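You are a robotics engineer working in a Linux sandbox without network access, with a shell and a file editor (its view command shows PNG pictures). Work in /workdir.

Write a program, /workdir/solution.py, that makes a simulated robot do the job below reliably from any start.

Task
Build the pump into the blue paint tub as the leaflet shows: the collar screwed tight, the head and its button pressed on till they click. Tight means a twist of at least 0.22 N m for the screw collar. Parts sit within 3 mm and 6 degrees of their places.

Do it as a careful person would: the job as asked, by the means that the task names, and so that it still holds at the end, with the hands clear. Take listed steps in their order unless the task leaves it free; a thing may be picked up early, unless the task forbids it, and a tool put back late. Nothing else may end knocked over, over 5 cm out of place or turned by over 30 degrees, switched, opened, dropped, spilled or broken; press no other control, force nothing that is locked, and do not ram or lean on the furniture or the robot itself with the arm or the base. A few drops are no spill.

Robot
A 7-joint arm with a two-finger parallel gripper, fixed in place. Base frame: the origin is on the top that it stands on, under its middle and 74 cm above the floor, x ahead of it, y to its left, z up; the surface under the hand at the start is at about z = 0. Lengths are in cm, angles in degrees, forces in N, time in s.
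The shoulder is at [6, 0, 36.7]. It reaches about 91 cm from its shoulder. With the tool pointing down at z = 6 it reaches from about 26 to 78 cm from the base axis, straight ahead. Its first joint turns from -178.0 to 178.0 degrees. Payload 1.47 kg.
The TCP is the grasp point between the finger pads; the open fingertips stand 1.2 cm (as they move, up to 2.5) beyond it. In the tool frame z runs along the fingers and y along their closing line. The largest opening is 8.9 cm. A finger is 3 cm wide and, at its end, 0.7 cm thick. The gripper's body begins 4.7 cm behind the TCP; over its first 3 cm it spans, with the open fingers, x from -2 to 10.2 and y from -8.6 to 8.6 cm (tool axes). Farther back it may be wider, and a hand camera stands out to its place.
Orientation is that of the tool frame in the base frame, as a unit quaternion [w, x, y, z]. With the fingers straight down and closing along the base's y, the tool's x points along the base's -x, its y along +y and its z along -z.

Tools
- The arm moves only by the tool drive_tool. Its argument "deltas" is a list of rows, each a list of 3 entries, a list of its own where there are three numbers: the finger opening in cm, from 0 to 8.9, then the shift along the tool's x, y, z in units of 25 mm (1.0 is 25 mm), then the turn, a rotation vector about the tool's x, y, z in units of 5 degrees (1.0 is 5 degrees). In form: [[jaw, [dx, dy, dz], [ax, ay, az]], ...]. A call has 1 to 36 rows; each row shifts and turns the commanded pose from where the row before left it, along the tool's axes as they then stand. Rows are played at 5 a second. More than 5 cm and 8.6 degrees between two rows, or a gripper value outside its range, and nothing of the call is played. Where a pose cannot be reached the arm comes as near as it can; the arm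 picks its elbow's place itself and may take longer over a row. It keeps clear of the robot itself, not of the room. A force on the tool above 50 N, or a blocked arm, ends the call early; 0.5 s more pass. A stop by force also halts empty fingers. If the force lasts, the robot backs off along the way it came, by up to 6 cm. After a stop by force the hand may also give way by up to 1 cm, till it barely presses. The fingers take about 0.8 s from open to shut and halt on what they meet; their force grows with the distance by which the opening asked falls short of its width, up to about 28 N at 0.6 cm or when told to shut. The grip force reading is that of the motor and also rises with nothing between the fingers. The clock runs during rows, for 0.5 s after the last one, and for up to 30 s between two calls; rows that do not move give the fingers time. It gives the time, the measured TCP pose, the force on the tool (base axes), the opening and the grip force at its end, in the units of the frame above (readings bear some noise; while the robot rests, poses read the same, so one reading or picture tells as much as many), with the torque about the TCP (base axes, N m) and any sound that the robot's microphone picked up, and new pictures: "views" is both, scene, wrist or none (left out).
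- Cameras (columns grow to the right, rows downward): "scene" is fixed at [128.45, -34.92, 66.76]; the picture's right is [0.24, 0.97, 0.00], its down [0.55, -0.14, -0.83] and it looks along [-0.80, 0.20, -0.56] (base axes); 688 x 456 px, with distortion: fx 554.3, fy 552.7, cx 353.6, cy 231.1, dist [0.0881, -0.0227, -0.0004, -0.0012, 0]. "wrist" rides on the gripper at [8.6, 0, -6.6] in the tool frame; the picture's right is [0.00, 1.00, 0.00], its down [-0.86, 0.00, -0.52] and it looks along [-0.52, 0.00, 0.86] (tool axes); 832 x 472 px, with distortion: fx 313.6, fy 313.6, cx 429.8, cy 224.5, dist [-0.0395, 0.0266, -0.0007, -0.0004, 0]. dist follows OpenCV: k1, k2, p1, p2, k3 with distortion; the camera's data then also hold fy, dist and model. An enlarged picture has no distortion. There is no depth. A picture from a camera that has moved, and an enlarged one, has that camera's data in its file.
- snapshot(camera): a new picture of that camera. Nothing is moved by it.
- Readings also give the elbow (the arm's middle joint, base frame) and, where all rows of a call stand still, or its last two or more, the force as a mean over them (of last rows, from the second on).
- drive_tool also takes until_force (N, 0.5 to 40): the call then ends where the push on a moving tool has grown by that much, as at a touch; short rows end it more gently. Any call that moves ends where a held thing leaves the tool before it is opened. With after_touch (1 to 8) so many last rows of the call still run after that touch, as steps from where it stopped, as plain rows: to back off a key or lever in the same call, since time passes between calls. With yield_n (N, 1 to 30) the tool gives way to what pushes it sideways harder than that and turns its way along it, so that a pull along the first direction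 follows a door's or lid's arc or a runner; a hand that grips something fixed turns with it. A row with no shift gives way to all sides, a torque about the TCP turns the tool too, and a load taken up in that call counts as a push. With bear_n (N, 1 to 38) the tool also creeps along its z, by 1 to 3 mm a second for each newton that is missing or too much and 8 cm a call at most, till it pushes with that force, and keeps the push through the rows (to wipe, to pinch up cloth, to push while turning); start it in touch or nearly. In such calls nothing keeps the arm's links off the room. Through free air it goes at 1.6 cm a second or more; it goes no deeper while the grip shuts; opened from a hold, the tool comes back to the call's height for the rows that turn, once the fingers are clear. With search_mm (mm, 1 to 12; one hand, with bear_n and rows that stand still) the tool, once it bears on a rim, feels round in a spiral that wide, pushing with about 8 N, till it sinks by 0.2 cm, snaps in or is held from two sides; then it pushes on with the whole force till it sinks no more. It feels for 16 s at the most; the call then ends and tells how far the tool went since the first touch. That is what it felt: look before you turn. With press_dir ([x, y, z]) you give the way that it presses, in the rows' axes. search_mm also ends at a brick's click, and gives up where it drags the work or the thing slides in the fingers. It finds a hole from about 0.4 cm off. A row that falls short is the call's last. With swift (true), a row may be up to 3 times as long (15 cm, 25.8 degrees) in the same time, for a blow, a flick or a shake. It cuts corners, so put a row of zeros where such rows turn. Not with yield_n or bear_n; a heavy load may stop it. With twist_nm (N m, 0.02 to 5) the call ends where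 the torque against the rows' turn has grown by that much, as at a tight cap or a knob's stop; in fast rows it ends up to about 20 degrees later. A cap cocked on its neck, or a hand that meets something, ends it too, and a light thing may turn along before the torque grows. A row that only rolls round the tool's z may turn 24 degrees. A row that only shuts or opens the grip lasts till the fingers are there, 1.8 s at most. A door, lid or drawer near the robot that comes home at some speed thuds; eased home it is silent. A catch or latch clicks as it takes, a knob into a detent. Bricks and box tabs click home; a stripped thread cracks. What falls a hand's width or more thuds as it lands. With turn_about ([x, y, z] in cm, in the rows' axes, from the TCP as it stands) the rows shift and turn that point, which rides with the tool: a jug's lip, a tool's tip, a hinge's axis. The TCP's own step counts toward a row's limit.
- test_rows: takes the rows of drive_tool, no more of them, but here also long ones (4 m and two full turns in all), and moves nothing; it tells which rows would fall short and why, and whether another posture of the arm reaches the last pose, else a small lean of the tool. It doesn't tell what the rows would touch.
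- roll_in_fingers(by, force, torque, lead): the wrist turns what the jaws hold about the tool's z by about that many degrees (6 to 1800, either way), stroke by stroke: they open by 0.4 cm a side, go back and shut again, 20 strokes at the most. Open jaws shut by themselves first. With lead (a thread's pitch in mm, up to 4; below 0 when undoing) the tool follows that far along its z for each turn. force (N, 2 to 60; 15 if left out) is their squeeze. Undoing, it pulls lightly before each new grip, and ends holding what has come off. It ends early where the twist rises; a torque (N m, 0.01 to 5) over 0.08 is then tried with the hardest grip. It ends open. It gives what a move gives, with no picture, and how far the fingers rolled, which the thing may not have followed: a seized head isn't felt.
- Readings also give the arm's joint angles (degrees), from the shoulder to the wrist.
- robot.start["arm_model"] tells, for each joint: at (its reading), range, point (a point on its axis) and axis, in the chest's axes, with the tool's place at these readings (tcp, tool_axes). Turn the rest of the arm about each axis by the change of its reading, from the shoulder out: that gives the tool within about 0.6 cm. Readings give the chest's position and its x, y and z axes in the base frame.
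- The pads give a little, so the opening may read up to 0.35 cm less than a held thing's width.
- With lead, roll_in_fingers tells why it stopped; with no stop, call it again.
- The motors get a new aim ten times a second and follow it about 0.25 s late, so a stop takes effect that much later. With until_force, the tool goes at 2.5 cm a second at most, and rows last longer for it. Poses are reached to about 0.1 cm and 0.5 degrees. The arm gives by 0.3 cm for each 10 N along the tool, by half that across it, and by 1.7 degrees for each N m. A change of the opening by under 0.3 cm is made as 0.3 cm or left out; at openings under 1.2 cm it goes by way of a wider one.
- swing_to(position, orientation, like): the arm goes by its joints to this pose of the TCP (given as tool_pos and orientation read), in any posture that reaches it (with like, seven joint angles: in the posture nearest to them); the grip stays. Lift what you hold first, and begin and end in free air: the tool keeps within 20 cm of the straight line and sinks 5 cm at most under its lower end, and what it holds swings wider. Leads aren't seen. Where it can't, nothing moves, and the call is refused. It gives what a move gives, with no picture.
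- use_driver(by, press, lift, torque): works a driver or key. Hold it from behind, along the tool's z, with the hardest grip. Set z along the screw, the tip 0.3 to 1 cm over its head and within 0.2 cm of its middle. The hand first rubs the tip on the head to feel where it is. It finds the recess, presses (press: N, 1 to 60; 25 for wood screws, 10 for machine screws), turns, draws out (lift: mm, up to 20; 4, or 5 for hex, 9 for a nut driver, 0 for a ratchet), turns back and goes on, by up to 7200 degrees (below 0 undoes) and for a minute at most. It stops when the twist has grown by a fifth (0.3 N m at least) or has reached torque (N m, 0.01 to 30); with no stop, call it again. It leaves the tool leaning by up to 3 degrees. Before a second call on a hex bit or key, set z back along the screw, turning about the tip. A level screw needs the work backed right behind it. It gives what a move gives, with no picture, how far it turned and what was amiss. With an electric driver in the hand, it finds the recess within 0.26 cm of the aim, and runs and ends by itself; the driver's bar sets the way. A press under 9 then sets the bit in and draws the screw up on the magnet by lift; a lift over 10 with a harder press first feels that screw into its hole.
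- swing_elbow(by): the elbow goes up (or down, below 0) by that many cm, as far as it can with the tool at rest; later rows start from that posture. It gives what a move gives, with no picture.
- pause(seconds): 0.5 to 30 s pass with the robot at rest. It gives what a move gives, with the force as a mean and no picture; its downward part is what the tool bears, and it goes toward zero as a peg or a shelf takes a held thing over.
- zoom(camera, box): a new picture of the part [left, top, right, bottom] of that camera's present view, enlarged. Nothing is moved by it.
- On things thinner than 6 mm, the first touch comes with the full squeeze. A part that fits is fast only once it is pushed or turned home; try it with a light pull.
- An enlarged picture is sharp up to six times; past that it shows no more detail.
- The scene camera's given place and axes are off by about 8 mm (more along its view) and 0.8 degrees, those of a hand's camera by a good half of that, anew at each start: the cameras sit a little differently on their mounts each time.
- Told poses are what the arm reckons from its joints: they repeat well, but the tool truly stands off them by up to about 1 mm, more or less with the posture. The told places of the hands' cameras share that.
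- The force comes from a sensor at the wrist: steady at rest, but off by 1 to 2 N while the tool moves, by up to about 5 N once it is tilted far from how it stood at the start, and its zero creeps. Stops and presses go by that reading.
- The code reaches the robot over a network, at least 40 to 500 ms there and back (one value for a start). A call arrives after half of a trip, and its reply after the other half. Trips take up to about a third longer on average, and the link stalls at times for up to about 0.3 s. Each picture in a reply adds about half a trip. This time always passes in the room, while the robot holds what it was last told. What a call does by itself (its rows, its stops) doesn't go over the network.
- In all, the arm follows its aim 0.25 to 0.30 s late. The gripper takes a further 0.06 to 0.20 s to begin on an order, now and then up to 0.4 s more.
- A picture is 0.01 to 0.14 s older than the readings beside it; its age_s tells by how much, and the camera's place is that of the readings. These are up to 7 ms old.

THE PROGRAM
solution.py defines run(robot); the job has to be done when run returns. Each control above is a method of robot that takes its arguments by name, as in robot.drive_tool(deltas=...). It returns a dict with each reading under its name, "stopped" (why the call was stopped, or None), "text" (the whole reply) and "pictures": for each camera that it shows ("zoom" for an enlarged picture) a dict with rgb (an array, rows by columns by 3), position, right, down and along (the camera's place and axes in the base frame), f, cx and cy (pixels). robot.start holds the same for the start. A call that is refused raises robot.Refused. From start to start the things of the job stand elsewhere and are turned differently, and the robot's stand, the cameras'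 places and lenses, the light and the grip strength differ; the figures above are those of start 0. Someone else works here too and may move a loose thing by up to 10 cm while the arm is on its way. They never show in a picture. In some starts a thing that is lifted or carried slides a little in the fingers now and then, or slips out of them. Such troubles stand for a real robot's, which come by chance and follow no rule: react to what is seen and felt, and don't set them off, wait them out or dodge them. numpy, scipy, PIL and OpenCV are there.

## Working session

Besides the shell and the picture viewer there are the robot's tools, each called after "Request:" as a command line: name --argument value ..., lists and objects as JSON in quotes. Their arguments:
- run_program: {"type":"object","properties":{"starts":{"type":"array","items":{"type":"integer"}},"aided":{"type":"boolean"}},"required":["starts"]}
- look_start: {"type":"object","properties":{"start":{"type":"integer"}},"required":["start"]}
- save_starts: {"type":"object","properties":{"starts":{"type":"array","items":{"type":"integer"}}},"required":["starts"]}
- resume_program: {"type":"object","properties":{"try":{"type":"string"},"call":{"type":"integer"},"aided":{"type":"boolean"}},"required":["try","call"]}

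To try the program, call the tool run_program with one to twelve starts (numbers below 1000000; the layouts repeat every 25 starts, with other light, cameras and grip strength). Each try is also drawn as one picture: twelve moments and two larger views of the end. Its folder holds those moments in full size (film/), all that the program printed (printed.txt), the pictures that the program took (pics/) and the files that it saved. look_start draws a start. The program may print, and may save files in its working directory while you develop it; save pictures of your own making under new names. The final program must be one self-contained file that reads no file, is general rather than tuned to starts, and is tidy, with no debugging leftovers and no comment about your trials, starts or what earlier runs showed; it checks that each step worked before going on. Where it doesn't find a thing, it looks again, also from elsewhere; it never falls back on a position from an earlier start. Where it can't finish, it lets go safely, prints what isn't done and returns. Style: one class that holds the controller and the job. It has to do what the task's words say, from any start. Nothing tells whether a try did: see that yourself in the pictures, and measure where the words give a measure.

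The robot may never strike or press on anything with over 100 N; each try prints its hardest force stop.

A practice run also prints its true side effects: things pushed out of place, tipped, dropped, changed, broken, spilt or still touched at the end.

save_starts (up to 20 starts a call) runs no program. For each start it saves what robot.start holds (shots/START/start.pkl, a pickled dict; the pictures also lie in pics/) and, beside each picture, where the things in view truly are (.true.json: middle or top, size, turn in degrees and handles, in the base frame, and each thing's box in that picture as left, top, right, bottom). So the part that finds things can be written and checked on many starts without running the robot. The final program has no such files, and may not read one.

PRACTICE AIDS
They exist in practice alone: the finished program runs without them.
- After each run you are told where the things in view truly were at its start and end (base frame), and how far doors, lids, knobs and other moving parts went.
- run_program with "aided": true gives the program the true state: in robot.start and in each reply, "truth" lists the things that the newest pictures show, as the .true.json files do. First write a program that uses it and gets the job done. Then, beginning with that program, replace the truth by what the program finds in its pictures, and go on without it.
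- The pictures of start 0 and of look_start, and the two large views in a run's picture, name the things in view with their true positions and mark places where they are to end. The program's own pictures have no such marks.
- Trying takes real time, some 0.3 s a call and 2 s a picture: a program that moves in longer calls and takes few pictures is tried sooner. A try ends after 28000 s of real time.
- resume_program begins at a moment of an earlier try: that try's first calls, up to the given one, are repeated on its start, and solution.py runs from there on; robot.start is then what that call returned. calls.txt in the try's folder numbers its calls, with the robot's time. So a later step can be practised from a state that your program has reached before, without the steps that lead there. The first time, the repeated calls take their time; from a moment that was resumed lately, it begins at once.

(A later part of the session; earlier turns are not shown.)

```bash
cd /workdir; cat dev/p6_plan.py
```

```text
    # Planning grips

    @staticmethod
    def pad_places(name, lean, limits):
        """For a lean of the tool on a part: places of the tool in the part's frame, and how well each grips.

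        limits holds the heights on the part between which the fingers stay, and the least merit of a grip.
        """
        width, (bottom, top) = GRIPS[name][:2]
        tip, turn = fingertip(width), hand_frame(0, lean)[:3, :3]
        out, up = np.meshgrid(np.arange(-1.5, 1.51, 0.1), np.arange(bottom - 1.5, top + 1.5, 0.05))
        places = np.c_[out.ravel(), 0 * out.ravel(), up.ravel()] - turn[:, 2] * (tip - 1)
        line = np.outer(np.linspace(bottom, top, 15), UP)
        x, _, z = np.moveaxis((line - places[:, None]) @ turn, 2, 0)
        inset = np.minimum(1.5 - abs(x), 1.85 - abs(z - tip + 2))
        contact = (np.clip(inset, 0, 0.5) / 0.5).mean(1) * (top - bottom)
        merit = contact / min(top - bottom, 2.2)
        merit = np.minimum(merit, 0.9 + 0.1 * merit) + 0.03 * inset.max(1).clip(0, 1.5) - 0.02 * abs(x).min(1)
        corners = places[:, None] + np.array([[-1.5, 0, tip], [1.5, 0, tip], [-1.5, 0, -2], [1.5, 0, -2]]) @ turn.T
        rim = np.stack([(np.array([side, 0, limits[1]]) - places) @ turn for side in np.linspace(-1.6, 1.6, 5)], 1)
        clear = ~np.any((abs(rim[..., 0]) < 1.5) & (rim[..., 2] < tip), 1) | (limits[1] > 50)
        good = (corners[..., 2].min(1) >= limits[0]) & clear & (merit > limits[2])
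        merit += 0.01 * places[:, 2] * (1 if limits[1] < 50 else -1)
        return places[good], corners[good], merit[good]

    @staticmethod
    def past_spout(grips):
        """Whether the fingers, with the tool at these poses in the head's frame, shut past its spout."""
        x, y, z = np.moveaxis(moved(np.linalg.inv(grips), np.linspace([1.9, 0, 2.45], [7, 0, 2.1], 18)), -1, 0)
        beside = np.hypot(np.maximum(abs(x) - 1.5, 0), np.maximum(z - fingertip(GRIPS["head"][0]), 0)) > 0.62
        return np.all(beside | (abs(y) < 1.2) | (abs(y) > 5), -1)

    def grips(self, name, limits, step):
        """Ways to grip a part where it lies: the tool in the part's frame, and a cost for each."""
        part, found, costs = self.things[name], [], []
        angles = np.arange(0, 360, step)
        for lean in np.arange(-180, 180, 10):
            tools = part @ spin(angles) @ hand_frame(0, lean)
            turns = list(spin(angles)[(abs(tools[:, 2, 1]) < 0.14) & (tools[:, 2, 2] < -0.4)])
            places, corners, merit = self.pad_places(name, lean, limits) if turns else ([], [], [])
            for turn in turns if len(places) else []:
                lowest = (corners @ (part @ turn)[2, :3]).min(1) + part[2, 3]
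                clear = self.past_spout(turn @ hand_frame(0, lean, places)) if name == "head" else True
                options = [np.where(clear & (lowest > floor + 0.15), merit, -1) for floor in (0, PLATE, 2.2)]
                if name in ("barrel", "piston"):
                    ends = np.percentile(places[:, 2], [15, 40]), np.percentile(places[:, 2], [60, 85])
                    options += [np.where(places[:, 2] < end, options[0], -1) for end in ends[0]]
                    options += [np.where(places[:, 2] > end, options[0], -1) for end in ends[1]]
                for best in {option.argmax() for option in options if option.max() > 0}:
                    found.append(turn @ hand_frame(0, lean, places[best]))
                    costs.append(3 * (1.1 - merit[best]) + (lean_of(part @ found[-1]) / 50 - 3.6) ** 2)
        return np.array(found).reshape(-1, 4, 4), np.array(costs)

    def rate(self, frames, opening, rise, skip=()):
        """For tool poses that are entered from rise above: the posture up there, and a cost (infinite if unfit)."""
        gap = np.min([self.hand_room(raised(frames, rise * k), opening, skip) for k in (0, 0.1, 0.25, 0.5, 1)], 0)
        cost = np.where(gap > 0.1, 0.25 / (gap.clip(0.1, 1.5)), np.inf)
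        angles, free = np.zeros((len(frames), 7)), np.isfinite(cost)
        if free.any():
            below, strain = self.postures(frames[free])
            angles[free], more = self.postures(raised(frames[free], rise), below)
            clear = np.minimum(self.arm_room(below), self.arm_room(angles[free])) > 0.5
            cost[free] += np.where(clear, np.maximum(strain, more), np.inf)
        return angles, cost

    @staticmethod
    def repeats(frames, tried):
        """For each tool pose, how many of those tried before are turned much like it."""
        return sum(np.linalg.norm(turn_between(frames, each), axis=1) < 25 for each in tried)

    @staticmethod
    def release_height(name, grip):
        """How high a part's origin is when it is let go: on its seat, or as near as the fingers can take it."""
        seat, rim, _ = LEVELS[name]
        tip = fingertip(GRIPS[name][0])
        return max(seat, rim + 0.25 - moved(grip, np.array([[1.5, 0, tip], [-1.5, 0, tip]]))[:, 2].min())

    def ways_in(self, name, grip):
        """For a grip on a part: tool poses that hold it over the tub, their postures and their costs."""
        height, hover = self.release_height(name, grip), LEVELS[name][2] + HOVER
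        yaws = np.array([self.label]) if name == "head" else np.arange(0, 360, 15.0)
        frames = pose(self.things["tub"][:3, 3] * [1, 1, 0] + height * UP) @ spin(yaws) @ grip
        angles, cost = self.rate(frames, GRIPS[name][0] + SPREAD, hover - height)
        sight = unit((self.lens(self.cameras["scene"])[:3, 3] - frames[:, :3, 3]) * [1, 1, 0])
        _, across, behind = np.einsum("ni,nij->jn", -sight, frames[:, :3, :3])
        cost += 0.4 * abs(across) + 1.5 * np.maximum(behind - 0.3, 0) + np.maximum(-frames[:, 2, 0], 0)
        cost += 0.5 * (self.hand_room(frames, 0, self.built) < 3)
        return raised(frames, hover - height), angles, cost + (lean_of(grip) / 70 - 2.57) ** 2 * (name != "barrel")

    def free_spots(self):
        """Three places on the table, within easy reach, that have the most room round them."""
        spots, reach = self.table, np.linalg.norm(self.table, axis=1)
        gaps = {name: self.distance(self.shape_of(name), spots + 2 * UP) for name in self.things if name != self.held}
        room = np.min([gap - 6 * (name in ("tub", "leaflet", "wall", "stand")) for name, gap in gaps.items()], 0)
        merit = np.minimum(room, 11) - (abs(reach - 49) / 14) ** 3 - np.maximum(abs(heading(spots)) - 80, 0)
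        chosen = []
        for _ in range(3):
            chosen.append(spots[merit.argmax()])
            merit -= 10 * (np.linalg.norm(spots - chosen[-1], axis=1) < 6)
        return np.array(chosen)

    @staticmethod
    def astray(name, parts):
        """A cost for setting a part down in these poses: none if it stands as it should, some if on the way to that."""
        lean = lean_of(parts)
        if name in ("ball", "spring", "sleeve"):
            return np.minimum(lean, 180 - lean) / 8 * (name != "ball")
        if name == "head":  # from a slant it falls any way; laid on its side, it stays
            return np.where(lean < 20, lean, 60 + abs(lean - 80) + 90 * abs(parts[..., 2, 0])) / 8
        return abs(lean - LOOKS[name][2][0]) / 8

    def ways_down(self, name, grip, spots):
        """For a grip on a part: tool poses over free spots that set it down as upright as may be, and so on."""
        parts = hand_frame(*grid(np.arange(0, 360, 30), TILTS)) @ np.linalg.inv(grip)
        parts[:, :3, 3] -= moved(parts, self.middle(SHAPES[name])[0])[:, 0]
        parts = raised(parts, -np.array([self.lowest(name, part) for part in parts]))
        parts = (pose(spots)[:, None] @ parts).reshape(-1, 4, 4)
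        frames = parts @ grip
        angles, cost = self.rate(raised(frames, 0.1), GRIPS[name][0] + SPREAD, RISE, [name])
        cost += np.where(self.part_room(name, raised(parts, 0.2)) > 1, 0, np.inf)
        if name == "barrel":
            again = parts @ hand_frame(0, 80, (1, 0, 11))
            again[:, :3, :3] = hand_frame(heading(parts[:, :3, 2]), 0)[:, :3, :3]
            again[:, 2, 3] = 3.5
            cost += self.rate(again, GRIPS[name][0] + SPREAD, RISE, [name])[1]
        return raised(frames, RISE), angles, cost + self.astray(name, parts)

    def plan(self, name, direct, step=15, rolls=(0,)):
        """The best grip on a loose part in which it can go straight to the tub, or else to a free spot; if any.

        It is given as the part's pose, the tool's pose in its frame at the pick and once it is held, and the posture
        over it. The grips tried lie step degrees apart, and lean sideways by the angles in rolls.
        """
        _, _, (lowest, highest), for_tub = GRIPS[name]
        ends = [pose()] + [pose(2 * self.middle(SHAPES[name])[0], (180, 0, 0))] * (name in ("spring", "sleeve"))
        limits = (for_tub, highest, 0.6 if name == "head" else 0.2) if direct else (lowest, highest, 0.1)
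        spots, options, lying = None if direct else self.free_spots(), [], self.things[name]
        for end in ends:
            self.things[name] = lying @ end
            options += self.options(name, limits, step, rolls, spots)
        self.things[name] = lying
        return min(options, key=lambda option: option[0])[1:] if options else None

    def in_the_way(self, name):
        """The loose neighbours of a part, nearest first, without which it could be gripped."""
        loose = [other for other in STEPS if other in self.things and other not in (*self.built, name)]
        gaps = {other: self.distance(self.shape_of(name), self.centre_of(other)) for other in loose}
        for other in sorted(loose, key=gaps.get)[:3]:
            frame = self.things.pop(other)
            freed = gaps[other] < 20 and (self.plan(name, True) or self.plan(name, False, *CRAMPED))
            self.things[other] = frame
            if freed:
                yield other

    def options(self, name, limits, step, rolls, spots):
        """Grips that can be reached and then taken on to the tub, or to one of the spots; each with its cost first."""
        part, width = self.things[name], GRIPS[name][0]
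        grips, cost = self.grips(name, limits, step)
        if not len(grips):
            return []
        pad = (fingertip(width) - 0.7) * UP
        picks = np.concatenate([grips @ pose(pad, (roll, 0, 0)) @ pose(-pad) for roll in rolls])
        angles, more = self.rate(part @ picks, width + SPREAD, RISE)
        cost = more + np.add.outer(np.abs(rolls) / 10, cost).ravel()
        repeats = self.repeats(part @ picks, self.tried)
        cost += np.where((repeats > 2) & (spots is None), np.inf, 1.5 * repeats)
        astray = self.astray(name, hand_frame(0, TILTS)[:, None] @ np.linalg.inv(grips)).min(0)
        least, options, onward = cost + np.tile(astray, len(rolls)) * (spots is not None), [], {}
        for index in np.argsort(least)[:np.isfinite(cost).sum()]:
            grip = grips[index % len(grips)]
            kind = tuple((grip if name == "head" else grip[2]).ravel().round(2))
            if options and (least[index] > min(option[0] for option in options) or len(onward) > 12):
                break
            if kind not in onward:
                ways = self.ways_in(name, grip) if spots is None else self.ways_down(name, grip, spots)
                onward[kind] = ways[2].min()
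            if np.isfinite(onward[kind]):
                options.append((cost[index] + onward[kind], part, picks[index], grip, angles[index]))
        return options
```

```bash
cd /workdir; cat dev/p7_look.py
```

```text
    # Looking

    def hand_shape(self):
        """The fingers and the gripper's body where they are now, as far as they hide things."""
        half = (GRIPS[self.held][0] if self.held else self.reading["gripper_width"]) / 2
        tip = fingertip(2 * half)
        finger = prism([(half, tip - 7), (half + 4.2, tip - 7), (half + 0.75, tip), (half, tip)], 1.55)
        return self.placed([finger, dict(finger, frame=spin(180)), slab(3.8, -6, 6, -24, -4.7)], self.tool)

    def zoom_on(self, camera, point, radius):
        """An enlarged picture of what lies within a radius of a point."""
        whole = self.cameras[camera]
        if camera == "wrist":
            whole = dict(whole, told=self.tool @ whole["told"])
        size = np.array(whole["rgb"].shape[1::-1])
        half = size * np.clip(radius * self.scale(whole, point) / size[1], 1 / 12, 1 / 2)
        centre = np.clip(self.project(whole, point), half, size - half)
        reply = self.robot.zoom(camera=camera, box=np.r_[centre - half, centre + half].round().astype(int).tolist())
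        return dict(self.view_of(camera, reply["pictures"]["zoom"]), hand=self.hand_shape())

    def both_views(self, point, radius):
        return [self.zoom_on("wrist", point, radius), self.zoom_on("scene", point, radius + 2.5)]

    def look_at(self, point, radius, distance, slant=0, side=None, yaw=None, skip=()):
        """Takes the hand's camera to a distance from a point and gives its picture of it.

        As far as the arm and the room allow, it looks from slant off the vertical, from the heading side, and with
        the hand turned to yaw. Things other than those in skip are kept out of the line of sight.
        """
        mount = self.cameras["wrist"]["told"] @ self.mounts["wrist"]
        yaws, tilts = grid(np.arange(0, 360, 20), np.arange(-32, 77, 12))
        frames = hand_frame(yaws, tilts)
        outward = -frames[:, :3, :3] @ mount[:3, :3] @ unit(np.array([0, -0.27, 1]))
        eyes = point + distance * outward
        frames[:, :3, 3] = eyes - frames[:, :3, :3] @ mount[:3, 3]
        angles, cost = self.rate(frames, self.opening, 0)
        cost += ((np.degrees(np.arccos(outward[:, 2])) - slant) / 12) ** 2 + abs(angles - self.angles).max(1) / 150
        cost += 20 * self.blocked(self.screens(*skip, self.held), point, eyes)
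        cost += np.where(self.hand_room(frames, self.opening) > 2.5, 0, np.inf)
        cost += 0 if side is None else (wrapped(heading(outward) - side) / 30) ** 2
        cost += 0 if yaw is None else (wrapped(yaws - yaw) / 20) ** 2
        self.travel_to_best(frames, angles, cost)
        return self.zoom_on("wrist", point, radius)

    def sweep(self, around, radius, slant=0):
        """Pictures that between them show the table within a radius of a point, as far as the arm reaches."""
        x, y = grid(np.arange(-12, 97, 6.0), np.arange(-96, 97, 6.0))
        spots = np.c_[x, y, 0 * x + 1.5]
        free = self.room(spots[:, None], 0.0, (*STEPS, *RACKS)) > 1
        spots = spots[free & (abs(np.hypot(x, y) - 57) < 41) & (np.hypot(x - around[0], y - around[1]) < radius)]
        views = []
        for _ in range(14):
            apart = np.linalg.norm(spots[:, None] - spots, axis=2)
            crowd = (apart < 24).sum(1)
            if crowd.max(initial=0) < (3 if views else 1):
                break
            aim = (crowd - 0.02 * (apart * (apart < 24)).sum(1) / crowd).argmax()
            seen = apart[aim] < 9
            with contextlib.suppress(Setback):
                views.append(self.look_at(spots[aim], 22, 52, slant, skip=STEPS))
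                eye = self.lens(views[-1])[:3, 3]
                seen |= self.sees(views[-1], spots, 12) & ~self.blocked(self.screens(*STEPS, *RACKS), spots, eye)
            spots = spots[~seen]
        return views

    def find_tub(self):
        """Finds the tub and the leaflet roughly; where the arm hides them, it is drawn in and turned aside."""
        start, best = self.angles, 0.0
        for turn in (None, 0, 35, -35, 70, -70):
            if turn is not None:
                goal = np.r_[start[0] + turn, DRAWN_IN, start[6]]
                with contextlib.suppress(Setback):
                    self.travel(self.chain(goal[None])[0][0], goal)
            views = [self.zoom_on(camera, 0 * UP, 1000) for camera in ("scene", "wrist")[:1 if turn is None else 2]]
            known, self.things = self.things, {name: self.things[name] for name in ("stand", "column")}
            tubs, self.things = self.find("tub", views), known
            if tubs and tubs[0][0] > 0.6:
                spans = [(60, 4, 180, 10), (4, 1.5, 9, 3), (1.5, 0.5, 3, 1)]
                score, leaflet = self.find_leaflet(views, tubs[0][1], spans)
                if score > best:
                    best = score
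                    self.things.update(tub=tubs[0][1], leaflet=leaflet, wall=leaflet)
                if score > 0.3:
                    break
        if "tub" not in self.things:
            raise Setback("the tub was not found")

    def tune_cameras(self):
        """Corrects the cameras' mounts, and the tub's place, by pictures of the tub from all round."""
        shape, tub = SHAPES["tub"], self.things["tub"]
        middle = tub[:3, 3] + 8 * UP
        views = [self.look_at(middle, 9, distance, slant, yaw=heading(middle) + turn, skip=["tub"])
                 for turn, slant, distance in ((-120, 0, 36), (-60, 25, 30), (0, 10, 40), (60, 25, 30), (120, 0, 36))]
        tub = self.fit(shape, tub, views, [3, 3, 0, 0, 0, 0], 4)
        for _ in range(2):
            tub = self.fit(shape, tub, views, [2, 2, 0.15, 0, 0, 0], 2, mount_play=[0.5] * 6)
        self.report("tuned", [self.support(shape, tub, [view]) for view in views])  # dev
        if min(self.support(shape, tub, [view]) for view in views) < 0.3:
            self.mounts["wrist"] = pose()
            raise Setback("the tub did not look the same from all sides")
        self.things["tub"] = tub
        scene = self.zoom_on("scene", middle, 12)
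        for slack in (3, 0.5):
            self.fit(shape, tub, [scene], [0] * 6, slack, mount_play=[0.8, 0.8, 1.2, 0.6, 0.6, 0.6])

    def survey(self):
        """Finds the tub and the leaflet, tunes the cameras, and maps the table."""
        self.find_tub()
        self.tune_cameras()
        views = self.sweep(self.things["tub"][:3, 3], 54)
        leaflet = self.find_leaflet(views, self.things["leaflet"], [(5, 1, 4, 2), (1, 0.25, 1.5, 0.5)])[1]
        self.things.update(leaflet=leaflet, wall=leaflet)
        for name in LOOKS:
            found = self.find(name, views) if name != "tub" else None
            if found and found[0][0] > 0.6:
                self.things[name] = found[0][1]
        self.table = self.bare_table(views)

    def bare_table(self, views):
        """Places all over the table, as far as the views show it, that are well inside its edges."""
        x, y = grid(np.arange(-12, 97, 2.5), np.arange(-96, 97, 2.5))
        spots, votes = np.c_[x, y, 0 * x], 0.0
        for view in views:
            shown = self.sees(view, spots) & ~self.blocked(self.screens(), spots, self.lens(view)[:3, 3])
            votes += shown * (self.sample(self.ground(view), self.project(view, spots[None]))[0] - 0.5)
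        corners = [self.skin(piece, 8).reshape(-1, 3) for piece in self.screens("stand", "ball", "spring")]
        hull = cv2.convexHull(np.vstack(corners)[:, :2].astype(np.float32))
        table = (votes > 0) | np.array([cv2.pointPolygonTest(hull, (x, y), False) > 0 for x, y, _ in spots])
        table = cv2.medianBlur(table.reshape(len(set(y)), -1).astype(np.uint8), 3)
        return spots[cv2.distanceTransform(table, cv2.DIST_L2, 5).ravel() * 2.5 > 12]

    def refresh(self, view, skip):
        """Brings the map up to date on the loose things that have come into a picture or have moved in it."""
        for name in LOOKS:
            if name in self.built or name in (skip, "ball"):
                continue
            known = name in self.things and self.sees(view, self.centre_of(name))
            if not known or self.support(SHAPES[name], self.things[name], [view], self.screens(name)) < 0.25:
                found = self.find(name, [view])
                if found and found[0][0] > (0.85 if known else 1.0):
                    self.things[name] = found[0][1]

    def searches(self, name):
        """Sets of pictures in which to seek a part: first where it was last, then ever farther afield."""
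        tub = self.things["tub"][:3, 3]
        if name in self.things:
            self.lost[name] = self.centre_of(name)
            self.things.pop(name)
        last = self.lost.get(name, tub) * [1, 1, 0]
        if name in self.lost:
            with contextlib.suppress(Setback):
                view = self.look_at(last, 15, 38, skip=STEPS)
                self.refresh(view, name)
                yield [view]
            yield self.sweep(last, 25)
        yield self.sweep(tub, 54, 20)
        yield self.sweep(tub, 90)

    def borne_out(self, name, frame, views):
        """The support that the best of some views gives to a resting part's pose."""
        play, screens = np.minimum(self.play_of(name, frame), SLIGHT), self.screens(name)
        return max((self.measure(SHAPES[name], frame, [view], play, 0.2, screens)[1] for view in views), default=0.0)

    def sightings(self, name):
        """Poses in which a loose part shows from close by, each with the pictures of it."""
        size = self.middle(SHAPES[name])[1]
        for views in self.searches(name):
            visited = []
            for score, guess in self.find(name, views):
                centre = self.centre_of(name, guess)
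                if score < 0.45 or len(visited) > 3 or any(np.linalg.norm(centre - other) < 3 for other in visited):
                    continue
                visited.append(centre)
                with contextlib.suppress(Setback):
                    close = self.look_at(centre, size + 2.5, 20 + size, 32)
                    others = [view for view in views if self.sees(view, centre)]
                    rough = self.find(name, [close], [guess])[:3]
                    found = [self.pin_down(name, frame, close, others) for _, frame in rough]
                    frame, shown = max(found, key=lambda each: each[1] + 0.4 * self.borne_out(name, each[0], others))
                    self.report(name, score, [(frame, shown + 1e-3)] + [e for e in found if e[0] is not frame], close)  # dev
                    if shown > 0.55 + 0.5 * self.doubt(name, frame, [close]):
                        yield frame, [close, *others]

    def locate(self, name):
        """Finds a loose part; if it seems to lie where three grips have failed, looks for it elsewhere too."""
        sighting = None
        for sighting in self.sightings(name):
            centre = self.centre_of(name, sighting[0])
            if sum(np.hypot(*(each[:2, 3] - centre[:2])) < 3.5 for each in self.tried) < 3:
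                break
        if not sighting:
            raise Setback(f"the {name} was not found")
        self.things[name], self.sights = sighting

    def report(self, *what):  # dev
        pass  # dev
  # dev
    def measure(self, shape, frame, views, play, slack, screens, axes=np.eye(3)):
        """Fits a shape to those of the views that show it; gives its pose and the best view's support."""
        fitted = self.fit(shape, frame, views, play, slack, screens, axes)
        supports = [self.support(shape, fitted, [view], screens) for view in views]
        if len(views) > 1 and min(supports) < 0.3:
            options = [self.measure(shape, frame, [view], play, slack, screens, axes) for view in views]
            return max(options, key=lambda option: option[1])
        return fitted, max(supports)

    def measure_part(self, name, frame, views, play, slack):
        """Fits a part to the views; the head also at other turns about its axis, till its spout fits too."""
        shape, screens, best = SHAPES[name], self.screens(name), (-1.0, None, 0.0)
        if name != "head":
            return self.measure(shape, frame, views, play, slack, screens)
        for turn in sorted(np.arange(-180, 180, 4.0), key=abs):
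            if best[0] < max(0.45, 0.7 - abs(turn) / 100):
                fitted, shown = self.measure(shape, frame @ spin(turn), views, play, slack, screens)
                hiding = screens + self.placed(shape[:1], fitted)
                spout = max(self.support(shape[1:], fitted, [view], hiding) for view in views)
                best = max(best, (min(shown, spout) - abs(turn) / 1000, fitted, shown), key=lambda each: each[0])
        return best[1:]

    def shift_stack(self, shift):
        for name in self.built:
            self.things[name] = pose(shift * [1, 1, 0]) @ self.things[name]

    def measure_stack(self, views, slack):
        """The shift of the tub, with what is built into it, from where the map has it; and the support for that."""
        shape = [piece for name in self.built if name not in IN_BORE for piece in self.shape_of(name)]
        frame, shown = self.measure(shape, pose(), views, [0.5, 0.5, 0, 0, 0, 0], slack, self.screens(*self.built))
        self.report("stack", frame, shown, views)  # dev
        return frame[:3, 3], shown

    def follow_tub(self):
        """Makes sure by the scene camera that the tub still stands where it did, and finds it anew if not."""
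        tub = self.things["tub"][:3, 3]
        shift, shown = self.measure_stack([self.zoom_on("scene", tub + 10 * UP, 12)], 0.6)
        if shown > 0.3 and abs(shift).max() < 0.5:
            return
        for distance, radius, slant in ((45, 20, 0), (34, 11, 25), (52, 30, 15), (34, 11, 25)):
            view = self.look_at(self.things["tub"][:3, 3] + 9 * UP, radius, distance, slant, skip=[*STEPS, "tub"])
            shift, shown = self.measure_stack([view], 1.0)
            if shown > 0.45:
                self.shift_stack(shift)
                return
            stack = {name: self.things.pop(name) for name in self.built}
            found = self.find("tub", [view])
            self.things.update(stack)
            if found and found[0][0] > 0.5:
                self.shift_stack(found[0][1][:3, 3] - self.things["tub"][:3, 3])
        raise Setback("the tub is not where it was")

    def label_heading(self):
        """The heading of the middle of the tub's label, from where its white meets the tub's blue."""
        tub, angles = self.things["tub"][:3, 3], np.arange(0, 360, 0.5)
        wall = tub + 7 * level(angles) + np.arange(4.5, 9.6, 0.5)[:, None, None] * UP
        covered = abs(wrapped(angles[:, None] - angles)) < LABEL_HALF
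        votes, weights = np.zeros(len(angles)), np.zeros(len(angles))
        view = self.zoom_on("scene", tub + 7 * UP, 9)
        for looks in range(5):
            eye = self.lens(view)[:3, 3]
            hidden = self.blocked([*self.screens("tub"), *view["hand"]], wall.reshape(-1, 3), eye)
            weight = np.clip((unit(eye - wall) * level(angles)).sum(2) - 0.25, 0, 1) * self.scale(view, tub + 7 * UP)
            weight *= ~hidden.reshape(weight.shape) & self.sees(view, wall)
            votes += (weight * (1 - 2 * self.sample(self.likeness(view, "blue"), self.project(view, wall)))).sum(0)
            weights += weight.sum(0)
            score = covered @ (votes / np.maximum(weights, 20))
            middle = heading(level(angles[score > score.max() - 0.5]).sum(0))
            if looks > 1 and score.max() - score[abs(wrapped(angles - middle)) > 4].max() > 4:
                return middle
            side = middle + (-1) ** looks * LABEL_HALF
            view = self.look_at(tub + 7 * UP + 4 * level(side), 9, 28, 50, side, skip=["tub"])
        raise Setback("the label's ends were not seen")

    def in_bore(self, name):
        """Looks down the barrel, whose bottom is black: the ball shows as a grey disc, the spring as a grey ring."""
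        view = self.look_at(self.things["barrel"][:3, 3] * [1, 1, 0] + MOUTH * UP, 2.5, 18, skip=[*STEPS, "tub"])
        barrel, shown = self.measure(SHAPES["barrel"], self.things["barrel"], [view], [0.3, 0.3, 0.05, 0, 0, 0], 0.6,
                                     self.shape_of("tub"))

        def lightness(radii, height):
            rings = barrel[:3, 3] * [1, 1, 0] + np.multiply.outer(radii, level(np.arange(0, 360, 10.0))) + height * UP
            return np.median(self.sample(view["rgb"], self.project(view, rings)).mean(2))

        radii, height = IN_BORE[name]
        share = lightness(radii, height) / lightness([1.7], MOUTH)
        self.report("bore", name, shown, share, view)  # dev
        return shown > 0.5 and 0.16 < share < 0.6

    def seated(self, name, height):
        """Looks whether a part sits on the tub's axis, upright and at a height; if so, notes its pose."""
        axis = self.things["barrel" if "barrel" in self.built else "tub"][:3, 3] * [1, 1, 0]
        frame = guess = pose(axis + (height + self.things["tub"][2, 3]) * UP) @ spin(self.label)
        if name in IN_BORE:
            there = self.in_bore(name)
        else:
            point = axis + (height + self.top_of(name) - 1) * UP
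            views = self.both_views(point, 5)
            frame, shown = self.measure_part(name, guess, views, [0.2, 0.2, 0.3, 3, 3, 8 * (name == "head")], 0.4)
            self.report("seated", name, frame, shown, views)  # dev
            off = frame[:3, 3] - guess[:3, 3]
            there = np.hypot(*off[:2]) < 0.45 and -0.4 < off[2] < 0.5 and lean_of(frame) < 7
            there = there and shown > 0.6 and self.coloured(name, frame, views) > 0.3
        if there:
            self.things[name] = frame
        return there

    def in_place(self, name, heights):
        """Whether a part sits on the tub at one of some heights, as seen from here or else from two other sides."""
        for slant in (None, 35, 50):
            if slant:
                self.follow_tub()
                top = self.things["tub"][:3, 3] + (heights[0] + self.top_of(name)) * UP
                self.look_at(top, 5, 22, slant, skip=[*STEPS, "tub"])
            if any(self.seated(name, height) for height in heights):
                return True
        return False
```

```bash
cd /workdir; cat dev/p8_job.py
```

```text
    # Handling parts

    def pick(self, name, frame, pick, grip, angles):
        """Goes over a part, makes sure from there that it is still in its place, and lifts it."""
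        self.things[name], width = frame, GRIPS[name][0]
        self.tried.append(frame @ pick)
        self.set_fingers(width + SPREAD)
        self.travel(raised(frame @ pick, RISE), angles)
        view = self.zoom_on("wrist", self.centre_of(name), self.middle(SHAPES[name])[1] + 1.5)
        frame, shown = self.pin_down(name, frame, view, self.sights)
        self.report("pick", name, frame, view)  # dev
        if shown < 0.45 or np.linalg.norm(self.centre_of(name, frame) - self.centre_of(name)) > 0.8:
            raise Setback(f"the {name} is no longer where it was")
        self.things[name], target = frame, frame @ pick
        self.settle(raised(target, RISE))
        if self.glide(raised(target, 1.5), until_force=6) or self.settle(raised(target, 1.5)):
            raise Setback(f"the fingers met something over the {name}")
        if self.glide(target, until_force=5) and self.tool[2, 3] > target[2, 3] + 0.3:
            raise Setback(f"the fingers met something beside the {name}")
        self.set_fingers(0)
        if abs(self.reading["gripper_width"] - width + 0.12) > 0.4:
            raise Setback(f"the {name} is not between the fingers as it should be")
        self.held, self.width = name, self.reading["gripper_width"]
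        self.hold = np.linalg.inv(self.tool) @ target @ np.linalg.inv(grip)
        self.glide(raised(self.tool, RISE), 6)

    def let_go(self, rise):
        self.held = None
        self.set_fingers(self.width + SPREAD)
        self.glide(raised(self.tool, rise), 6)

    def set_down(self):
        """Puts the held part on a free spot of the table."""
        self.near_seat = False
        self.travel_to_best(*self.ways_down(self.held, np.linalg.inv(self.hold), self.free_spots()))
        self.glide(raised(self.tool, -RISE - 0.3), until_force=3)
        self.let_go(RISE)

    def seat_under(self, name):
        """The built part that takes this one, and the point of it to aim at."""
        under = {"barrel": "tub", "button": "head"}.get(name, "piston" if "piston" in self.built else "barrel")
        return under, moved(self.things[under], self.top_of(under) * UP)[0]

    def aim(self, name):
        """Measures the held part and what takes it in the same pictures; gives the point to aim at if both are seen."""
        under, point = self.seat_under(name)
        views = self.both_views((point + self.centre_of(name)) / 2, {"barrel": 8.5, "piston": 7}.get(name, 4.5))
        shift, shown = self.measure_stack(views, 0.7)
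        if shown < 0.3:
            return None
        self.shift_stack(shift)
        if under != "tub":
            play = [0.1, 0.1, 0.05, 3, 3, 0] if under == "piston" else [0.1, 0.1, 0.05, 1, 1, 0]
            frame, shown = self.measure(SHAPES[under], self.things[under], views, play, 0.3, self.screens(under))
            self.things[under] = frame if shown > 0.3 else self.things[under]
        if name == "head":
            frame = self.measure_part(name, self.things[name], views, [0.2, 0.2, 0.2, 2, 2, 8], 0.3)[0]
            self.hold = self.hold @ spin(heading(frame[:3, 0] @ self.things[name][:3, :3]))
        frame, shown = self.see_held(views)
        self.report("held", name, frame, shown, views)  # dev
        if shown < {"ball": 0.15, "spring": 0.3}.get(name, 0.45):
            return None
        self.hold, self.things[name] = np.linalg.inv(self.tool) @ frame, frame
        return self.seat_under(name)[1]

    def see_held(self, views):
        """The held part's pose and its support: as it was gripped, unless it plainly slid or swung between the pads."""
        name, best = self.held, (-1.0, None, 0.0)
        shape, screens, pad = SHAPES[name], self.screens(name), (fingertip(GRIPS[name][0]) - 1) * UP
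        fast, sunk = [0.01, 0.05, 0.01, 0, 0, 0], [0.01, 0.05, 0.5, 0, 0, 0]
        free = [0.5, 0.05, 0.5] + ([0, 0, 0] if name == "ball" else [1, 6, 1])
        trials = [(0.0, fast, 0, 0), (0.05, sunk, 1.0, 0), (0.05, sunk, 2.2, 0), (0.15, free, 0, 0)]
        trials += [(0.15, free, slack, swing) for slack in (1.0, 2.2) for swing in (0, 10, -10, 22, -22)]
        for handicap, play, slack, swing in trials:
            if best[0] < 0.85 - handicap - abs(swing) / 100 and not (swing and name == "ball"):
                guess = self.tool @ pose(pad, (0, swing, 0)) @ pose(-pad) @ self.hold
                frame, shown = self.measure(shape, guess, views, play, slack, screens, self.tool[:3, :3])
                score = np.dot([0.7, 0.3], [self.support(shape, frame, [view], screens) for view in views])
                handicap += 0.15 * max(0.0, frame[2, 3] - self.things[name][2, 3])
                handicap *= 1.8 if LOOKS[name][0] == "steel" else 1  # gleams make false edges
                best = max(best, (score - handicap, frame, shown), key=lambda each: each[0])
        return best[1:]

    def upright(self, name, place):
        """The tool pose that holds the part upright with its origin at a place."""
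        part = self.tool @ self.hold
        part = pose(turn=unit(np.cross(part[:3, 2], UP)) * lean_of(part)) @ part
        if name == "head":
            part = spin(wrapped(self.label - heading(part[:3, 0]))) @ part
        part[:3, 3] = place
        return part @ np.linalg.inv(self.hold)

    def line_up(self, name):
        """Takes the held part upright over the tub; gives the place under it where it has to go down."""
        point, hover, tried = None, LEVELS[name][2] + HOVER, []
        for _ in range(4):
            if point is None:
                self.follow_tub()
                frames, angles, cost = self.ways_in(name, np.linalg.inv(self.hold))
                self.travel_to_best(frames, angles, cost + 3 * self.repeats(frames, tried))
                tried.append(self.tool)
                point = self.seat_under(name)[1]
            aside = np.cross(self.tool[:3, 1], UP) * 2.0 * (name != "barrel")
            self.settle(self.upright(name, point * [1, 1, 0] + aside + hover * UP))
            point = self.aim(name)
            if point is not None and lean_of(self.things[name]) < 3:
                return point * [1, 1, 0]
        raise Setback(f"the {name} could not be lined up with the tub")

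    def enter(self, name):
        """Lines the held part up by sight and lowers it by feel into the mouth of its place; tells if it went in."""
        place, top = self.line_up(name), LEVELS[name][2]
        self.settle(self.upright(name, place + (top + HOVER) * UP))
        entry = max(self.release_height(name, np.linalg.inv(self.hold)), top - (1.3 if name == "spring" else 0.8))
        for offset in [0 * UP, *(0.22 * level(np.arange(0, 360, 90.0)))]:
            self.settle(self.upright(name, place + offset + (top + 0.4) * UP))
            self.tare()
            self.lower(self.upright(name, place + offset + entry * UP), 14)
            self.report("entry", name, offset)  # dev
            if self.clicked or self.things[name][2, 3] < entry + 0.3:
                return True
            self.ease_off()
        self.glide(raised(self.tool, HOVER + 1), 6)
        return False

    def put_in(self, name):
        """Takes the held part down into its place and lets it go."""
        self.near_seat = True
        if not (self.enter(name) or self.enter(name)):
            raise Setback(f"the {name} did not go in")
        height, top = self.release_height(name, np.linalg.inv(self.hold)), LEVELS[name][2]
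        guide = {"barrel": "tub", "piston": "barrel", "bush": "barrel", "collar": "barrel"}.get(name, name)
        place = self.things[guide][:3, 3] * [1, 1, 0]
        if name == "head":
            self.lower(self.upright(name, place + (FASTENED[name] - 0.6) * UP), HARDEST)
        elif height < top - 0.8:
            self.lower(self.upright(name, place + height * UP), 12)
        self.report("lowered", name, height)  # dev
        self.ease_off()
        if not self.clicked:
            if self.things[name][2, 3] > height + 0.5:
                raise Setback(f"the {name} stuck on its way down")
            shift, shown = self.measure_stack(self.both_views(place + 13 * UP, 9), 0.5)
            if shown < 0.3 or abs(shift).max() > 0.8:
                raise Setback(f"the tub is no longer under the {name}")
        self.let_go(max(5.0, top + 3 - height) if name != "barrel" else RISE)

    # Working by feel

    def tare(self):
        self.zero = np.array(self.note(self.robot.pause(seconds=0.5))["force"])

    def felt(self):
        return np.array(self.reading["force"]) - self.zero

    def nudge(self, shift, roll=0):
        """A small shift (base axes) and roll of the tool, and a rest for steady readings."""
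        self.drive([[shift @ self.tool[:3, :3], roll * UP], STILL, STILL])

    def lower(self, target, most):
        """Lowers the tool to a pose and tells whether it got there or something clicked.

        Where it meets something, it presses on in small steps up to the force most, and gives way sideways.
        """
        free = self.felt()[2] < 2
        for _ in range(60):
            before = self.tool[2, 3]
            if free:
                self.glide(target, until_force=4)
            else:
                self.nudge(self.felt() * [0.012, 0.012, 0] - 0.12 * UP)
                target = pose((self.tool[:3, 3] - target[:3, 3]) * [1, 1, 0]) @ target
                self.report("press")  # dev
            if self.clicked or self.tool[2, 3] < target[2, 3] + 0.15:
                return True
            if self.felt()[2] > most or not free and self.reading["stopped"]:
                break
            free = not free and self.felt()[2] < 1 and before - self.tool[2, 3] > 0.08
        return False

    def ease_off(self):
        for _ in range(5):
            if self.felt()[2] < 2:
                break
            self.nudge(self.felt() * [0.012, 0.012, 0.04])

    def over_stack(self, name, height, opening, yaws=np.arange(0, 360, 15.0)):
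        """Takes the hand over a built part, with the wrist free to roll; gives the tool's pose at a height there."""
        place = self.things[name][:3, 3] * [1, 1, 0] + height * UP
        frames = hand_frame(yaws, 0, place)
        angles, cost = self.rate(frames, opening, RISE, STEPS)
        self.set_fingers(opening)
        self.travel_to_best(raised(frames, RISE), angles, cost + (angles[:, 6] / 40) ** 2)
        target = frames[abs(wrapped(yaws - heading(self.tool[:3, 0]))).argmin()]
        self.settle(raised(target, RISE))
        return target

    def screw_collar(self):
        """Rolls the collar down its thread, stroke by stroke, and twists it tight where it stops."""
        opening, height = GRIPS["collar"][0] + 1.4, self.things["collar"][2, 3]
        target = raised(self.over_stack("collar", height + 3.3, opening), -height)
        if self.glide(raised(target, height), until_force=6):
            raise Setback("the fingers met something beside the collar")
        tight = False
        for _ in range(14):
            self.settle(raised(target, height))
            reply = self.note(self.robot.roll_in_fingers(by=120, force=15, torque=0.12, lead=10 * PITCH))
            self.report("rolled", reply)  # dev
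            height = max(height - PITCH * reply["fingers rolled"] / 360, FASTENED["collar"] - 0.15)
            if "twist" in str(reply["stopped"]) and height < FASTENED["collar"] + 0.5:
                self.settle(raised(target, height))
                tight = self.twist_tight()
                self.set_fingers(opening)
            if tight:
                break
        self.glide(raised(self.tool, RISE), 6)
        if not tight:
            raise Setback("the collar did not come tight")

    def twist_tight(self):
        """Twists the collar, bearing on it so that the tub stays put; tells whether it took the torque."""
        self.tare()
        slack, twist = self.reading["torque"][2], 0.0
        self.set_fingers(0)
        for _ in range(20):
            push = self.felt()[2]
            roll = 0 if push < 7 else 1 if twist > 0.1 else 3
            self.nudge(self.felt() * [0.008, 0.008, 0] - np.clip((12 - push) / 30, -0.1, 0.2) * UP, roll)
            twist = min(self.reading["torque"][2], self.note(self.robot.pause(seconds=0.5))["torque"][2]) - slack
            self.report("twist", twist, push)  # dev
            if twist > TIGHT:
                break
        self.ease_off()
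        return twist > TIGHT

    def press_home(self, name):
        """Presses on the head or the button with the fingertips, ever harder, till it clicks."""
        opening = 1.2 if name == "head" else 0.0
        target = self.over_stack(name, FASTENED[name] + self.top_of(name) + fingertip(opening), opening)
        self.settle(raised(target, 1.8))
        self.tare()
        self.lower(raised(target, -0.8), HARDEST)
        self.ease_off()
        self.glide(raised(target, RISE))
        if not self.clicked:
            raise Setback(f"the {name} did not click")

    def aim_spout(self):
        """Looks whether the spout stands over the middle of the label, and turns the head till it does."""
        for _ in range(4):
            self.follow_tub()
            self.label = self.label_heading()
            view = self.look_at(self.centre_of("head"), 7, 24, skip=[*STEPS, "tub"])
            frame, shown = self.measure_part("head", self.things["head"], [view], [0.3, 0.3, 0.05, 1, 1, 8], 0.5)
            off = wrapped(self.label - heading(frame[:3, 0]))
            self.report("spout", frame, shown, off, view)  # dev
            if shown < 0.5:
                raise Setback("the spout was not seen")
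            self.things["head"] = frame
            if abs(off) < 2.5:
                return
            width, (bottom, _) = GRIPS["head"][:2]
            target = self.over_stack("head", FASTENED["head"] + bottom + fingertip(width), width + SPREAD,
                                     heading(frame[:3, 0]) + np.array([0, 180]))
            if self.glide(target, until_force=6):
                raise Setback("the fingers met something beside the head")
            self.set_fingers(0)
            self.glide(self.tool @ spin(-np.clip(off, -60, 60)), twist_nm=0.4)
            self.set_fingers(width + SPREAD)
            self.glide(raised(self.tool, RISE), 6)
        raise Setback("the spout does not stay over the middle of the label")

    # The job

    def back_off(self):
        """After a setback: up from whatever is near, and no part left in the fingers."""
        for _ in range(3):
            with contextlib.suppress(Setback, self.robot.Refused):
                self.width = self.reading["gripper_width"]
                if self.held and self.width < 0.5:
                    self.lost[self.held] = self.things.pop(self.held)[:3, 3]
                    self.held = None
                if self.opening == 0 and (self.clicked or not self.held):
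                    self.held = None
                    self.set_fingers(self.width + SPREAD)
                if self.path_room(self.angles[None])[0] < 4:
                    depth = LEVELS[self.held][2] - self.things[self.held][2, 3] if self.held and self.near_seat else 0
                    self.glide(raised(self.tool, max(depth, RISE) + HOVER), 6, until_force=15)
                if self.held:
                    self.set_down()
                return

    def fetch(self, name):
        """Picks a part up in a grip in which it can go in; till there is one, moves it or a neighbour elsewhere."""
        for _ in range(6):
            self.locate(name)
            for direct, *fineness in ((True,), (False,), (True, *CRAMPED), (False, *CRAMPED)):
                grip = self.plan(name, direct, *fineness)
                if grip:
                    self.pick(name, *grip)
                    break
            else:
                direct = False
                self.pick_neighbour(name)
            if direct:
                return
            self.set_down()
        raise Setback(f"no grip on the {name} lets it go in")

    def pick_neighbour(self, name):
        """Picks up a loose part that keeps the fingers from another."""
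        for other in self.in_the_way(name):
            self.locate(other)
            grip = self.plan(other, False) or self.plan(other, False, *CRAMPED)
            if grip:
                self.pick(other, *grip)
                return
        raise Setback(f"the {name} can't be gripped where it lies")

    def build_in(self, name):
        """One attempt at a step of the leaflet."""
        self.follow_tub()
        loose = LEVELS[name][0]
        heights = np.arange(FASTENED.get(name, loose), loose + 0.1, 0.5)
        if not (self.near_seat and self.in_place(name, heights)):
            self.near_seat = self.clicked = False
            if name == "head":
                self.label = self.label_heading()
            if not self.held:
                self.fetch(name)
            self.put_in(name)
            if not self.in_place(name, heights if self.clicked else heights[::-1]):
                self.lost[name] = self.things.pop(name)[:3, 3]
                raise Setback(f"the {name} is not seen in its place")
        if name in FASTENED:
            if name == "collar":
                self.screw_collar()
            elif not self.clicked:
                self.press_home(name)
            if not self.in_place(name, [FASTENED[name]]):
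                raise Setback(f"the {name} is not seen all the way down")
        self.built.append(name)

    def persist(self, step, *arguments):
        """Does a step, with a new attempt after each setback; tells whether it came off."""
        for _ in range(ATTEMPTS):
            try:
                step(*arguments)
                return True
            except (Setback, self.robot.Refused) as setback:
                print(f"setback: {setback}")
                self.back_off()
        return False

    def give_up(self):
        """Where a part is still in the fingers, lowers it till it touches something and lets it go."""
        with contextlib.suppress(Setback, self.robot.Refused):
            if self.held:
                self.glide(raised(self.tool, -self.lowest(self.held, self.things[self.held])), until_force=3)
                self.let_go(RISE)

    def build(self):
        """Does the whole job; gives what is not done."""
        if not self.persist(self.survey):
            return ["nothing is built in"]
        for name in STEPS:
            self.tried, self.near_seat, self.clicked = [], False, False
            if not self.persist(self.build_in, name):
                self.give_up()
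                return [f"the {part} is not built in" for part in STEPS if part not in self.built]
        return [] if self.persist(self.aim_spout) else ["the spout is not over the middle of the label"]


def run(robot):
    undone = PumpBuilder(robot).build()
    print("Not done: " + "; ".join(undone) if undone else "The pump is built in.")
```

```bash
cd /workdir; cat dev/log.py; grep -h "piston" runs/030_start90/log.txt | head -30
```

```text
import sys; sys.path.insert(0,'/workdir/dev')
from ov import *
import pump, traceback, builtins
OUT=None
def say(*a,**k):
    global OUT
    if OUT is None: OUT=open('log.txt','w')
    builtins.print(*a,**k,file=OUT); OUT.flush()
class Tap:
    def __init__(s,r,b): s.r=r; s.b=b; s.start=r.start; s.Refused=r.Refused
    def __getattr__(s,k):
        f=getattr(s.r,k)
        def g(**kw):
            s.b.before(k,kw)
            try: out=f(**kw)
            except s.r.Refused as e: say('   REFUSED',k,str(e)[:60],s.b.angles.round(),np.round(kw.get('like',0)),np.round(kw.get('position',0))); raise
            s.b.calls+=1; s.b.tr(out)
            if out.get('stopped') and ('until_force' not in kw or 'left' in out['stopped']): say('   STOPPED',k,out['stopped'],out['tool_pos'],out['force'])
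            if out.get('heard'): say('   heard',out['heard'],k)
            return out
        return g
class Log(PumpBuilder):
    def __init__(s,robot):
        s.truth={}; s.calls=0; s.n=0; s.t0=time.time(); s.tr(robot.start); super().__init__(Tap(robot,s))
        pickle.dump({k:v for k,v in robot.start.items()},open('start.pkl','wb'))
        def pr(*a): say(s.stamp(),'!!',*a); builtins.print(s.stamp(),*a)
        pump.print=pr
    def before(s,k,kw): pass
    def tr(s,r):
        for t in r.get('truth',[]) or []:
            if t['name'] in NAMES:
                n=NAMES[t['name']]
                if n in s.truth and n!=getattr(s,'now',None) and n not in getattr(s,'built',[])[1:] and np.linalg.norm(np.subtract(t['centre'],s.truth[n]['centre']))>1: say('   MOVED',n,s.truth[n]['centre'],t['centre'],s.truth[n]['yaw'],t['yaw'],s.calls)
                s.truth[n]=t
    def err(s,n,F):
        if n not in s.truth: return ''
        T=tpose(s.truth[n])
        if n=='head': T=pose(s.truth[n]['centre'],(0,0,s.truth[n]['yaw']-90))@pose(turn=(0,s.truth[n]['tilt'],0))@pose((-3.15,0,-1.8))
        d=s.centre_of(n,F)-s.centre_of(n,T)
        return 'err %s lean %.0f/%.0f'%(d,lean_of(F),s.truth[n]['tilt'])+(' yaw %.1f'%wrapped(heading(F[:3,0])-heading(T[:3,0])) if n not in STEPS and n!='tub' or n=='head' else '')
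    def keep(s,tag,views,shapes):
        s.n+=1
        ims=[draw(s,v,shapes) for v in views] if tag!='survey' else []
        for k,im in enumerate(ims): cv2.imwrite('v%03d_%s_%d.jpg'%(s.n,tag,k),im)
        slim=[{k:(v[k] if k!='rgb' else None) for k in('camera','told','f','centre','hand','rgb')}|{'raw':v['raw']} for v in views]
        pickle.dump(dict(views=slim,things=dict(s.things),mounts=dict(s.mounts),truth=dict(s.truth),tool=s.tool,hold=s.hold,held=s.held,built=list(s.built),angles=s.angles,opening=s.opening,label=s.label,table=s.table,width=s.width,calls=s.calls),open('v%03d_%s.pkl'%(s.n,tag),'wb'))
    def view_of(s,c,p): return dict(super().view_of(c,p),raw=p['rgb'])
    def stamp(s): return '[%d|%.0f|%.0f|v%d]'%(s.calls,s.reading['time_s'],time.time()-s.t0,s.n+1)
    def stack_shape(s): return [p for n in s.built if n not in IN_BORE for p in s.shape_of(n)]
    def report(s,k,*a):
        r=s.reading
        if k in STEPS:
            score,found,close=a
            say(s.stamp(),'locate',k,'%.2f'%score,['%.2f@%.0f'%(x[1],lean_of(x[0])) for x in found],found[0][0][:3,3],s.err(k,found[0][0]))
            s.keep('loc_'+k,[close],[s.placed(SHAPES[k],found[0][0])])
        elif k=='pick':
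            n,F,v=a; say(s.stamp(),'pick',n,'sup %.2f'%s.support(SHAPES[n],F,[v],s.screens(n)),'d %.2f'%np.linalg.norm(s.centre_of(n,F)-s.centre_of(n)),s.err(n,F),'tool lean %.0f'%(180-lean_of(s.tool))); s.keep('pick_'+n,[v],[s.placed(SHAPES[n],F)])
        elif k=='stack':
            say('   stack',[v['camera'] for v in a[2]],a[0][:2,3],'%.2f'%a[1],s.err('tub',a[0]@s.things['tub'])[:24])
            if a[1]<.4: s.keep('stack',a[2],[s.placed(s.stack_shape(),a[0])])
        elif k=='held':
            n,F,sh,V=a; u=s.seat_under(n)[0]; d=np.linalg.inv(s.tool)@F
            say(s.stamp(),'held',n,'sup',['%.2f'%s.support(SHAPES[n],F,[v],s.screens(n)) for v in V],s.err(n,F),'slid',s.centre_of(n,d)-s.centre_of(n,s.hold),turn_between(s.hold,d).round(1),'|',u,s.err(u,s.things[u]))
            s.keep('held_'+n,V,[s.placed(SHAPES[n],F),s.stack_shape()])
        elif k=='entry': say('   entry',a[1][:2],'z %.2f'%s.things[a[0]][2,3],s.felt(),r['stopped'] and 'stop')
        elif k=='lowered': say('   lowered z %.2f want %.2f'%(s.things[a[0]][2,3],a[1]),s.felt(),r['stopped'] and 'stop')
        elif k=='seated':
            n,F,sh,V=a; say(s.stamp(),'seated',n,'%.2f/%.2f'%(sh,s.coloured(n,F,V)),F[:3,3]-s.things['tub'][:3,3]*[1,1,0],s.err(n,F)); s.keep('seat_'+n,V,[s.placed(SHAPES[n],F)])
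        elif k=='bore': say(s.stamp(),'bore',a[0],'sup %.2f share %.2f'%a[1:3]); s.keep('bore_'+a[0],[a[3]],[])
        elif k=='spout': say(s.stamp(),'spout sup %.2f off %.1f'%a[1:3],s.err('head',a[0])); s.keep('spout',[a[3]],[s.placed(SHAPES['head'],a[0])])
        elif k=='rolled': say('   rolled',r.get('fingers rolled'),r.get('strokes'),(r['stopped'] or '')[:20],r['tool_pos'],s.angles[6])
        elif k=='twist': say('   tw %.2f/%.0f'%a,end='')
        elif k=='press': say(' %.2f/%.0f'%(s.tool[2,3],s.felt()[2]),end='')
        elif k=='tuned': say(s.stamp(),'tuned',np.round(a[0],2))
        else: say('   ',k,*a)
    def bare_table(s,V): s.overviews=V; return super().bare_table(V)
    def survey(s):
        super().survey(); say(s.stamp(),'survey',len(s.overviews),'views; mounts',*[np.r_[m[:3,3],turn_between(pose(),m)] for m in s.mounts.values()])
        for n in ('tub','leaflet',*RACKS,*STEPS):
            if n not in s.things: say('   ',n,'MISSING')
            elif n in s.truth and (np.linalg.norm(s.centre_of(n)-s.centre_of(n,tpose(s.truth[n])))>.8 or n=='tub'): say('   ',n,s.err(n,s.things[n]))
        s.keep('survey',s.overviews,[]); s.overviews=None
    def label_heading(s):
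        h=super().label_heading(); say(s.stamp(),'label %.1f'%h,'err %.1f'%wrapped(h-s.truth['tub']['yaw']+90) if s.truth else ''); return h
    def build_in(s,n):
    def seated(s,n,h):
        ok=super().seated(n,h)
        if not ok: say('   NOT SEATED',h)
        return ok
    def travel_to_best(s,f,a,c):
        try: super().travel_to_best(f,a,c)
        except Setback as e:
            if 'no clear' in str(e):
                say(s.stamp(),'NOWAY finite',np.isfinite(c).sum(),'from',s.angles.round(),sys._getframe(1).f_code.co_name); s.keep('noway',[],[]); pickle.dump((f,a,c),open('v%03d_noway_goals.pkl'%s.n,'wb'))
            raise
    def plan(s,n,direct,*a):
        t=time.time()
        if direct and not a: s.keep('plan_'+n,[],[])
        p=super().plan(n,direct,*a); say('   plan',n,'direct' if direct else 'REGRASP','cramped'*bool(a),*(('lean %.0f'%(180-lean_of(p[2])),p[2][:3,3]) if p else ['NONE']),'%.1fs'%(time.time()-t)); return p
def run(robot,cls=Log):
    b=cls(robot)
    try: left=b.build(); pump.print('DONE' if not left else left)
    except Exception: pump.print(traceback.format_exc())
def resumed(robot,path,cls=Log):
    d=os.path.dirname(path); st=pickle.load(open(d+'/start.pkl','rb'))
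    class R:
        start=st; Refused=robot.Refused
        def __getattr__(s,k): return getattr(robot,k)
    b=cls(R()); D=pickle.load(open(path,'rb'))
    for k in('things','mounts','hold','held','built','truth','label','opening','width','table'): setattr(b,k,D[k])
    b.note(b.robot.pause(seconds=.5)); return b
[170|307|1816|v20] == piston
[177|322|1837|v21] locate piston 1.27 ['0.63@0', '0.50@93', '0.35@94'] [26.47  9.03  0.01] err [ 0.17  0.03 -0.04] lean 0/0
   plan piston direct  lean 20 [0.19 0.11 6.96] 0.9s
[181|332|1847|v23] pick piston sup 0.85 d 0.06 err [ 0.15  0.07 -0.08] lean 0/0 tool lean 20
[200|362|1880|v24] held piston sup ['0.67', '0.42'] err [ 0.06  0.   -0.36] lean 6/0 slid [-0.02  0.19  0.35] [-0.4 -5.5  0.1] | barrel err [ 0.18 -0.04 -0.1 ] lean 0/0
[205|369|1892|v25] held piston sup ['0.68', '0.32'] err [ 0.11  0.02 -0.38] lean 0/6 slid [-0.    0.01  0.  ] [-0.  0.  0.] | barrel err [ 0.19  0.01 -0.12] lean 0/0
[222|401|1950|v26] !! setback: the piston stuck on its way down
[228|419|1969|v26] == piston
[235|431|1985|v27] locate piston 1.36 ['0.72@0', '0.56@92', '0.37@94'] [28.92 39.48  0.01] err [ 0.12  0.08 -0.04] lean 0/0
   plan piston direct  lean 0 [0.  0.  6.5] 0.7s
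[239|438|1992|v29] pick piston sup 0.83 d 0.07 err [ 0.15  0.14 -0.07] lean 0/0 tool lean 0
[257|466|2020|v30] held piston sup ['0.76', '0.55'] err [ 0.11  0.2  -0.26] lean 1/0 slid [-0.29 -0.09  0.2 ] [-0.1  0.6  0. ] | barrel err [ 0.17  0.11 -0.16] lean 0/0
[272|487|2047|v31] seated piston 0.85/0.84 [ 0.06  0.09 12.34] err [ 0.09  0.11 -0.21] lean 0/0
[304|540|2108|v36] held bush sup ['0.69', '0.55'] err [ 0.13 -0.08 -0.02] lean 0/0 slid [ 0.   -0.08  0.  ] [-0. -0. -0.] | piston err [ 0.08  0.05 -0.22] lean 1/0
[345|608|2198|v42] held collar sup ['0.80', '0.30'] err [ 0.05  0.17 -0.05] lean 0/0 slid [-0.21 -0.05  0.07] [0.1 0.1 0. ] | piston err [ 0.16 -0.03 -0.23] lean 3/0
[444|845|2533|v49] held sleeve sup ['0.87', '0.48'] err [ 0.1   0.16 -0.11] lean 1/1 slid [-0.23 -0.07  0.16] [-0.   0.1 -0. ] | piston err [ 0.18 -0.12 -0.14] lean 3/0
[498|926|2637|v55] held head sup ['0.73', '0.70'] err [ 0.19  0.21 -0.18] lean 1/0 yaw -0.5 slid [-0.33 -0.03  0.21] [0.3 0.5 0.1] | piston err [ 0.16 -0.1  -0.16] lean 3/0
```

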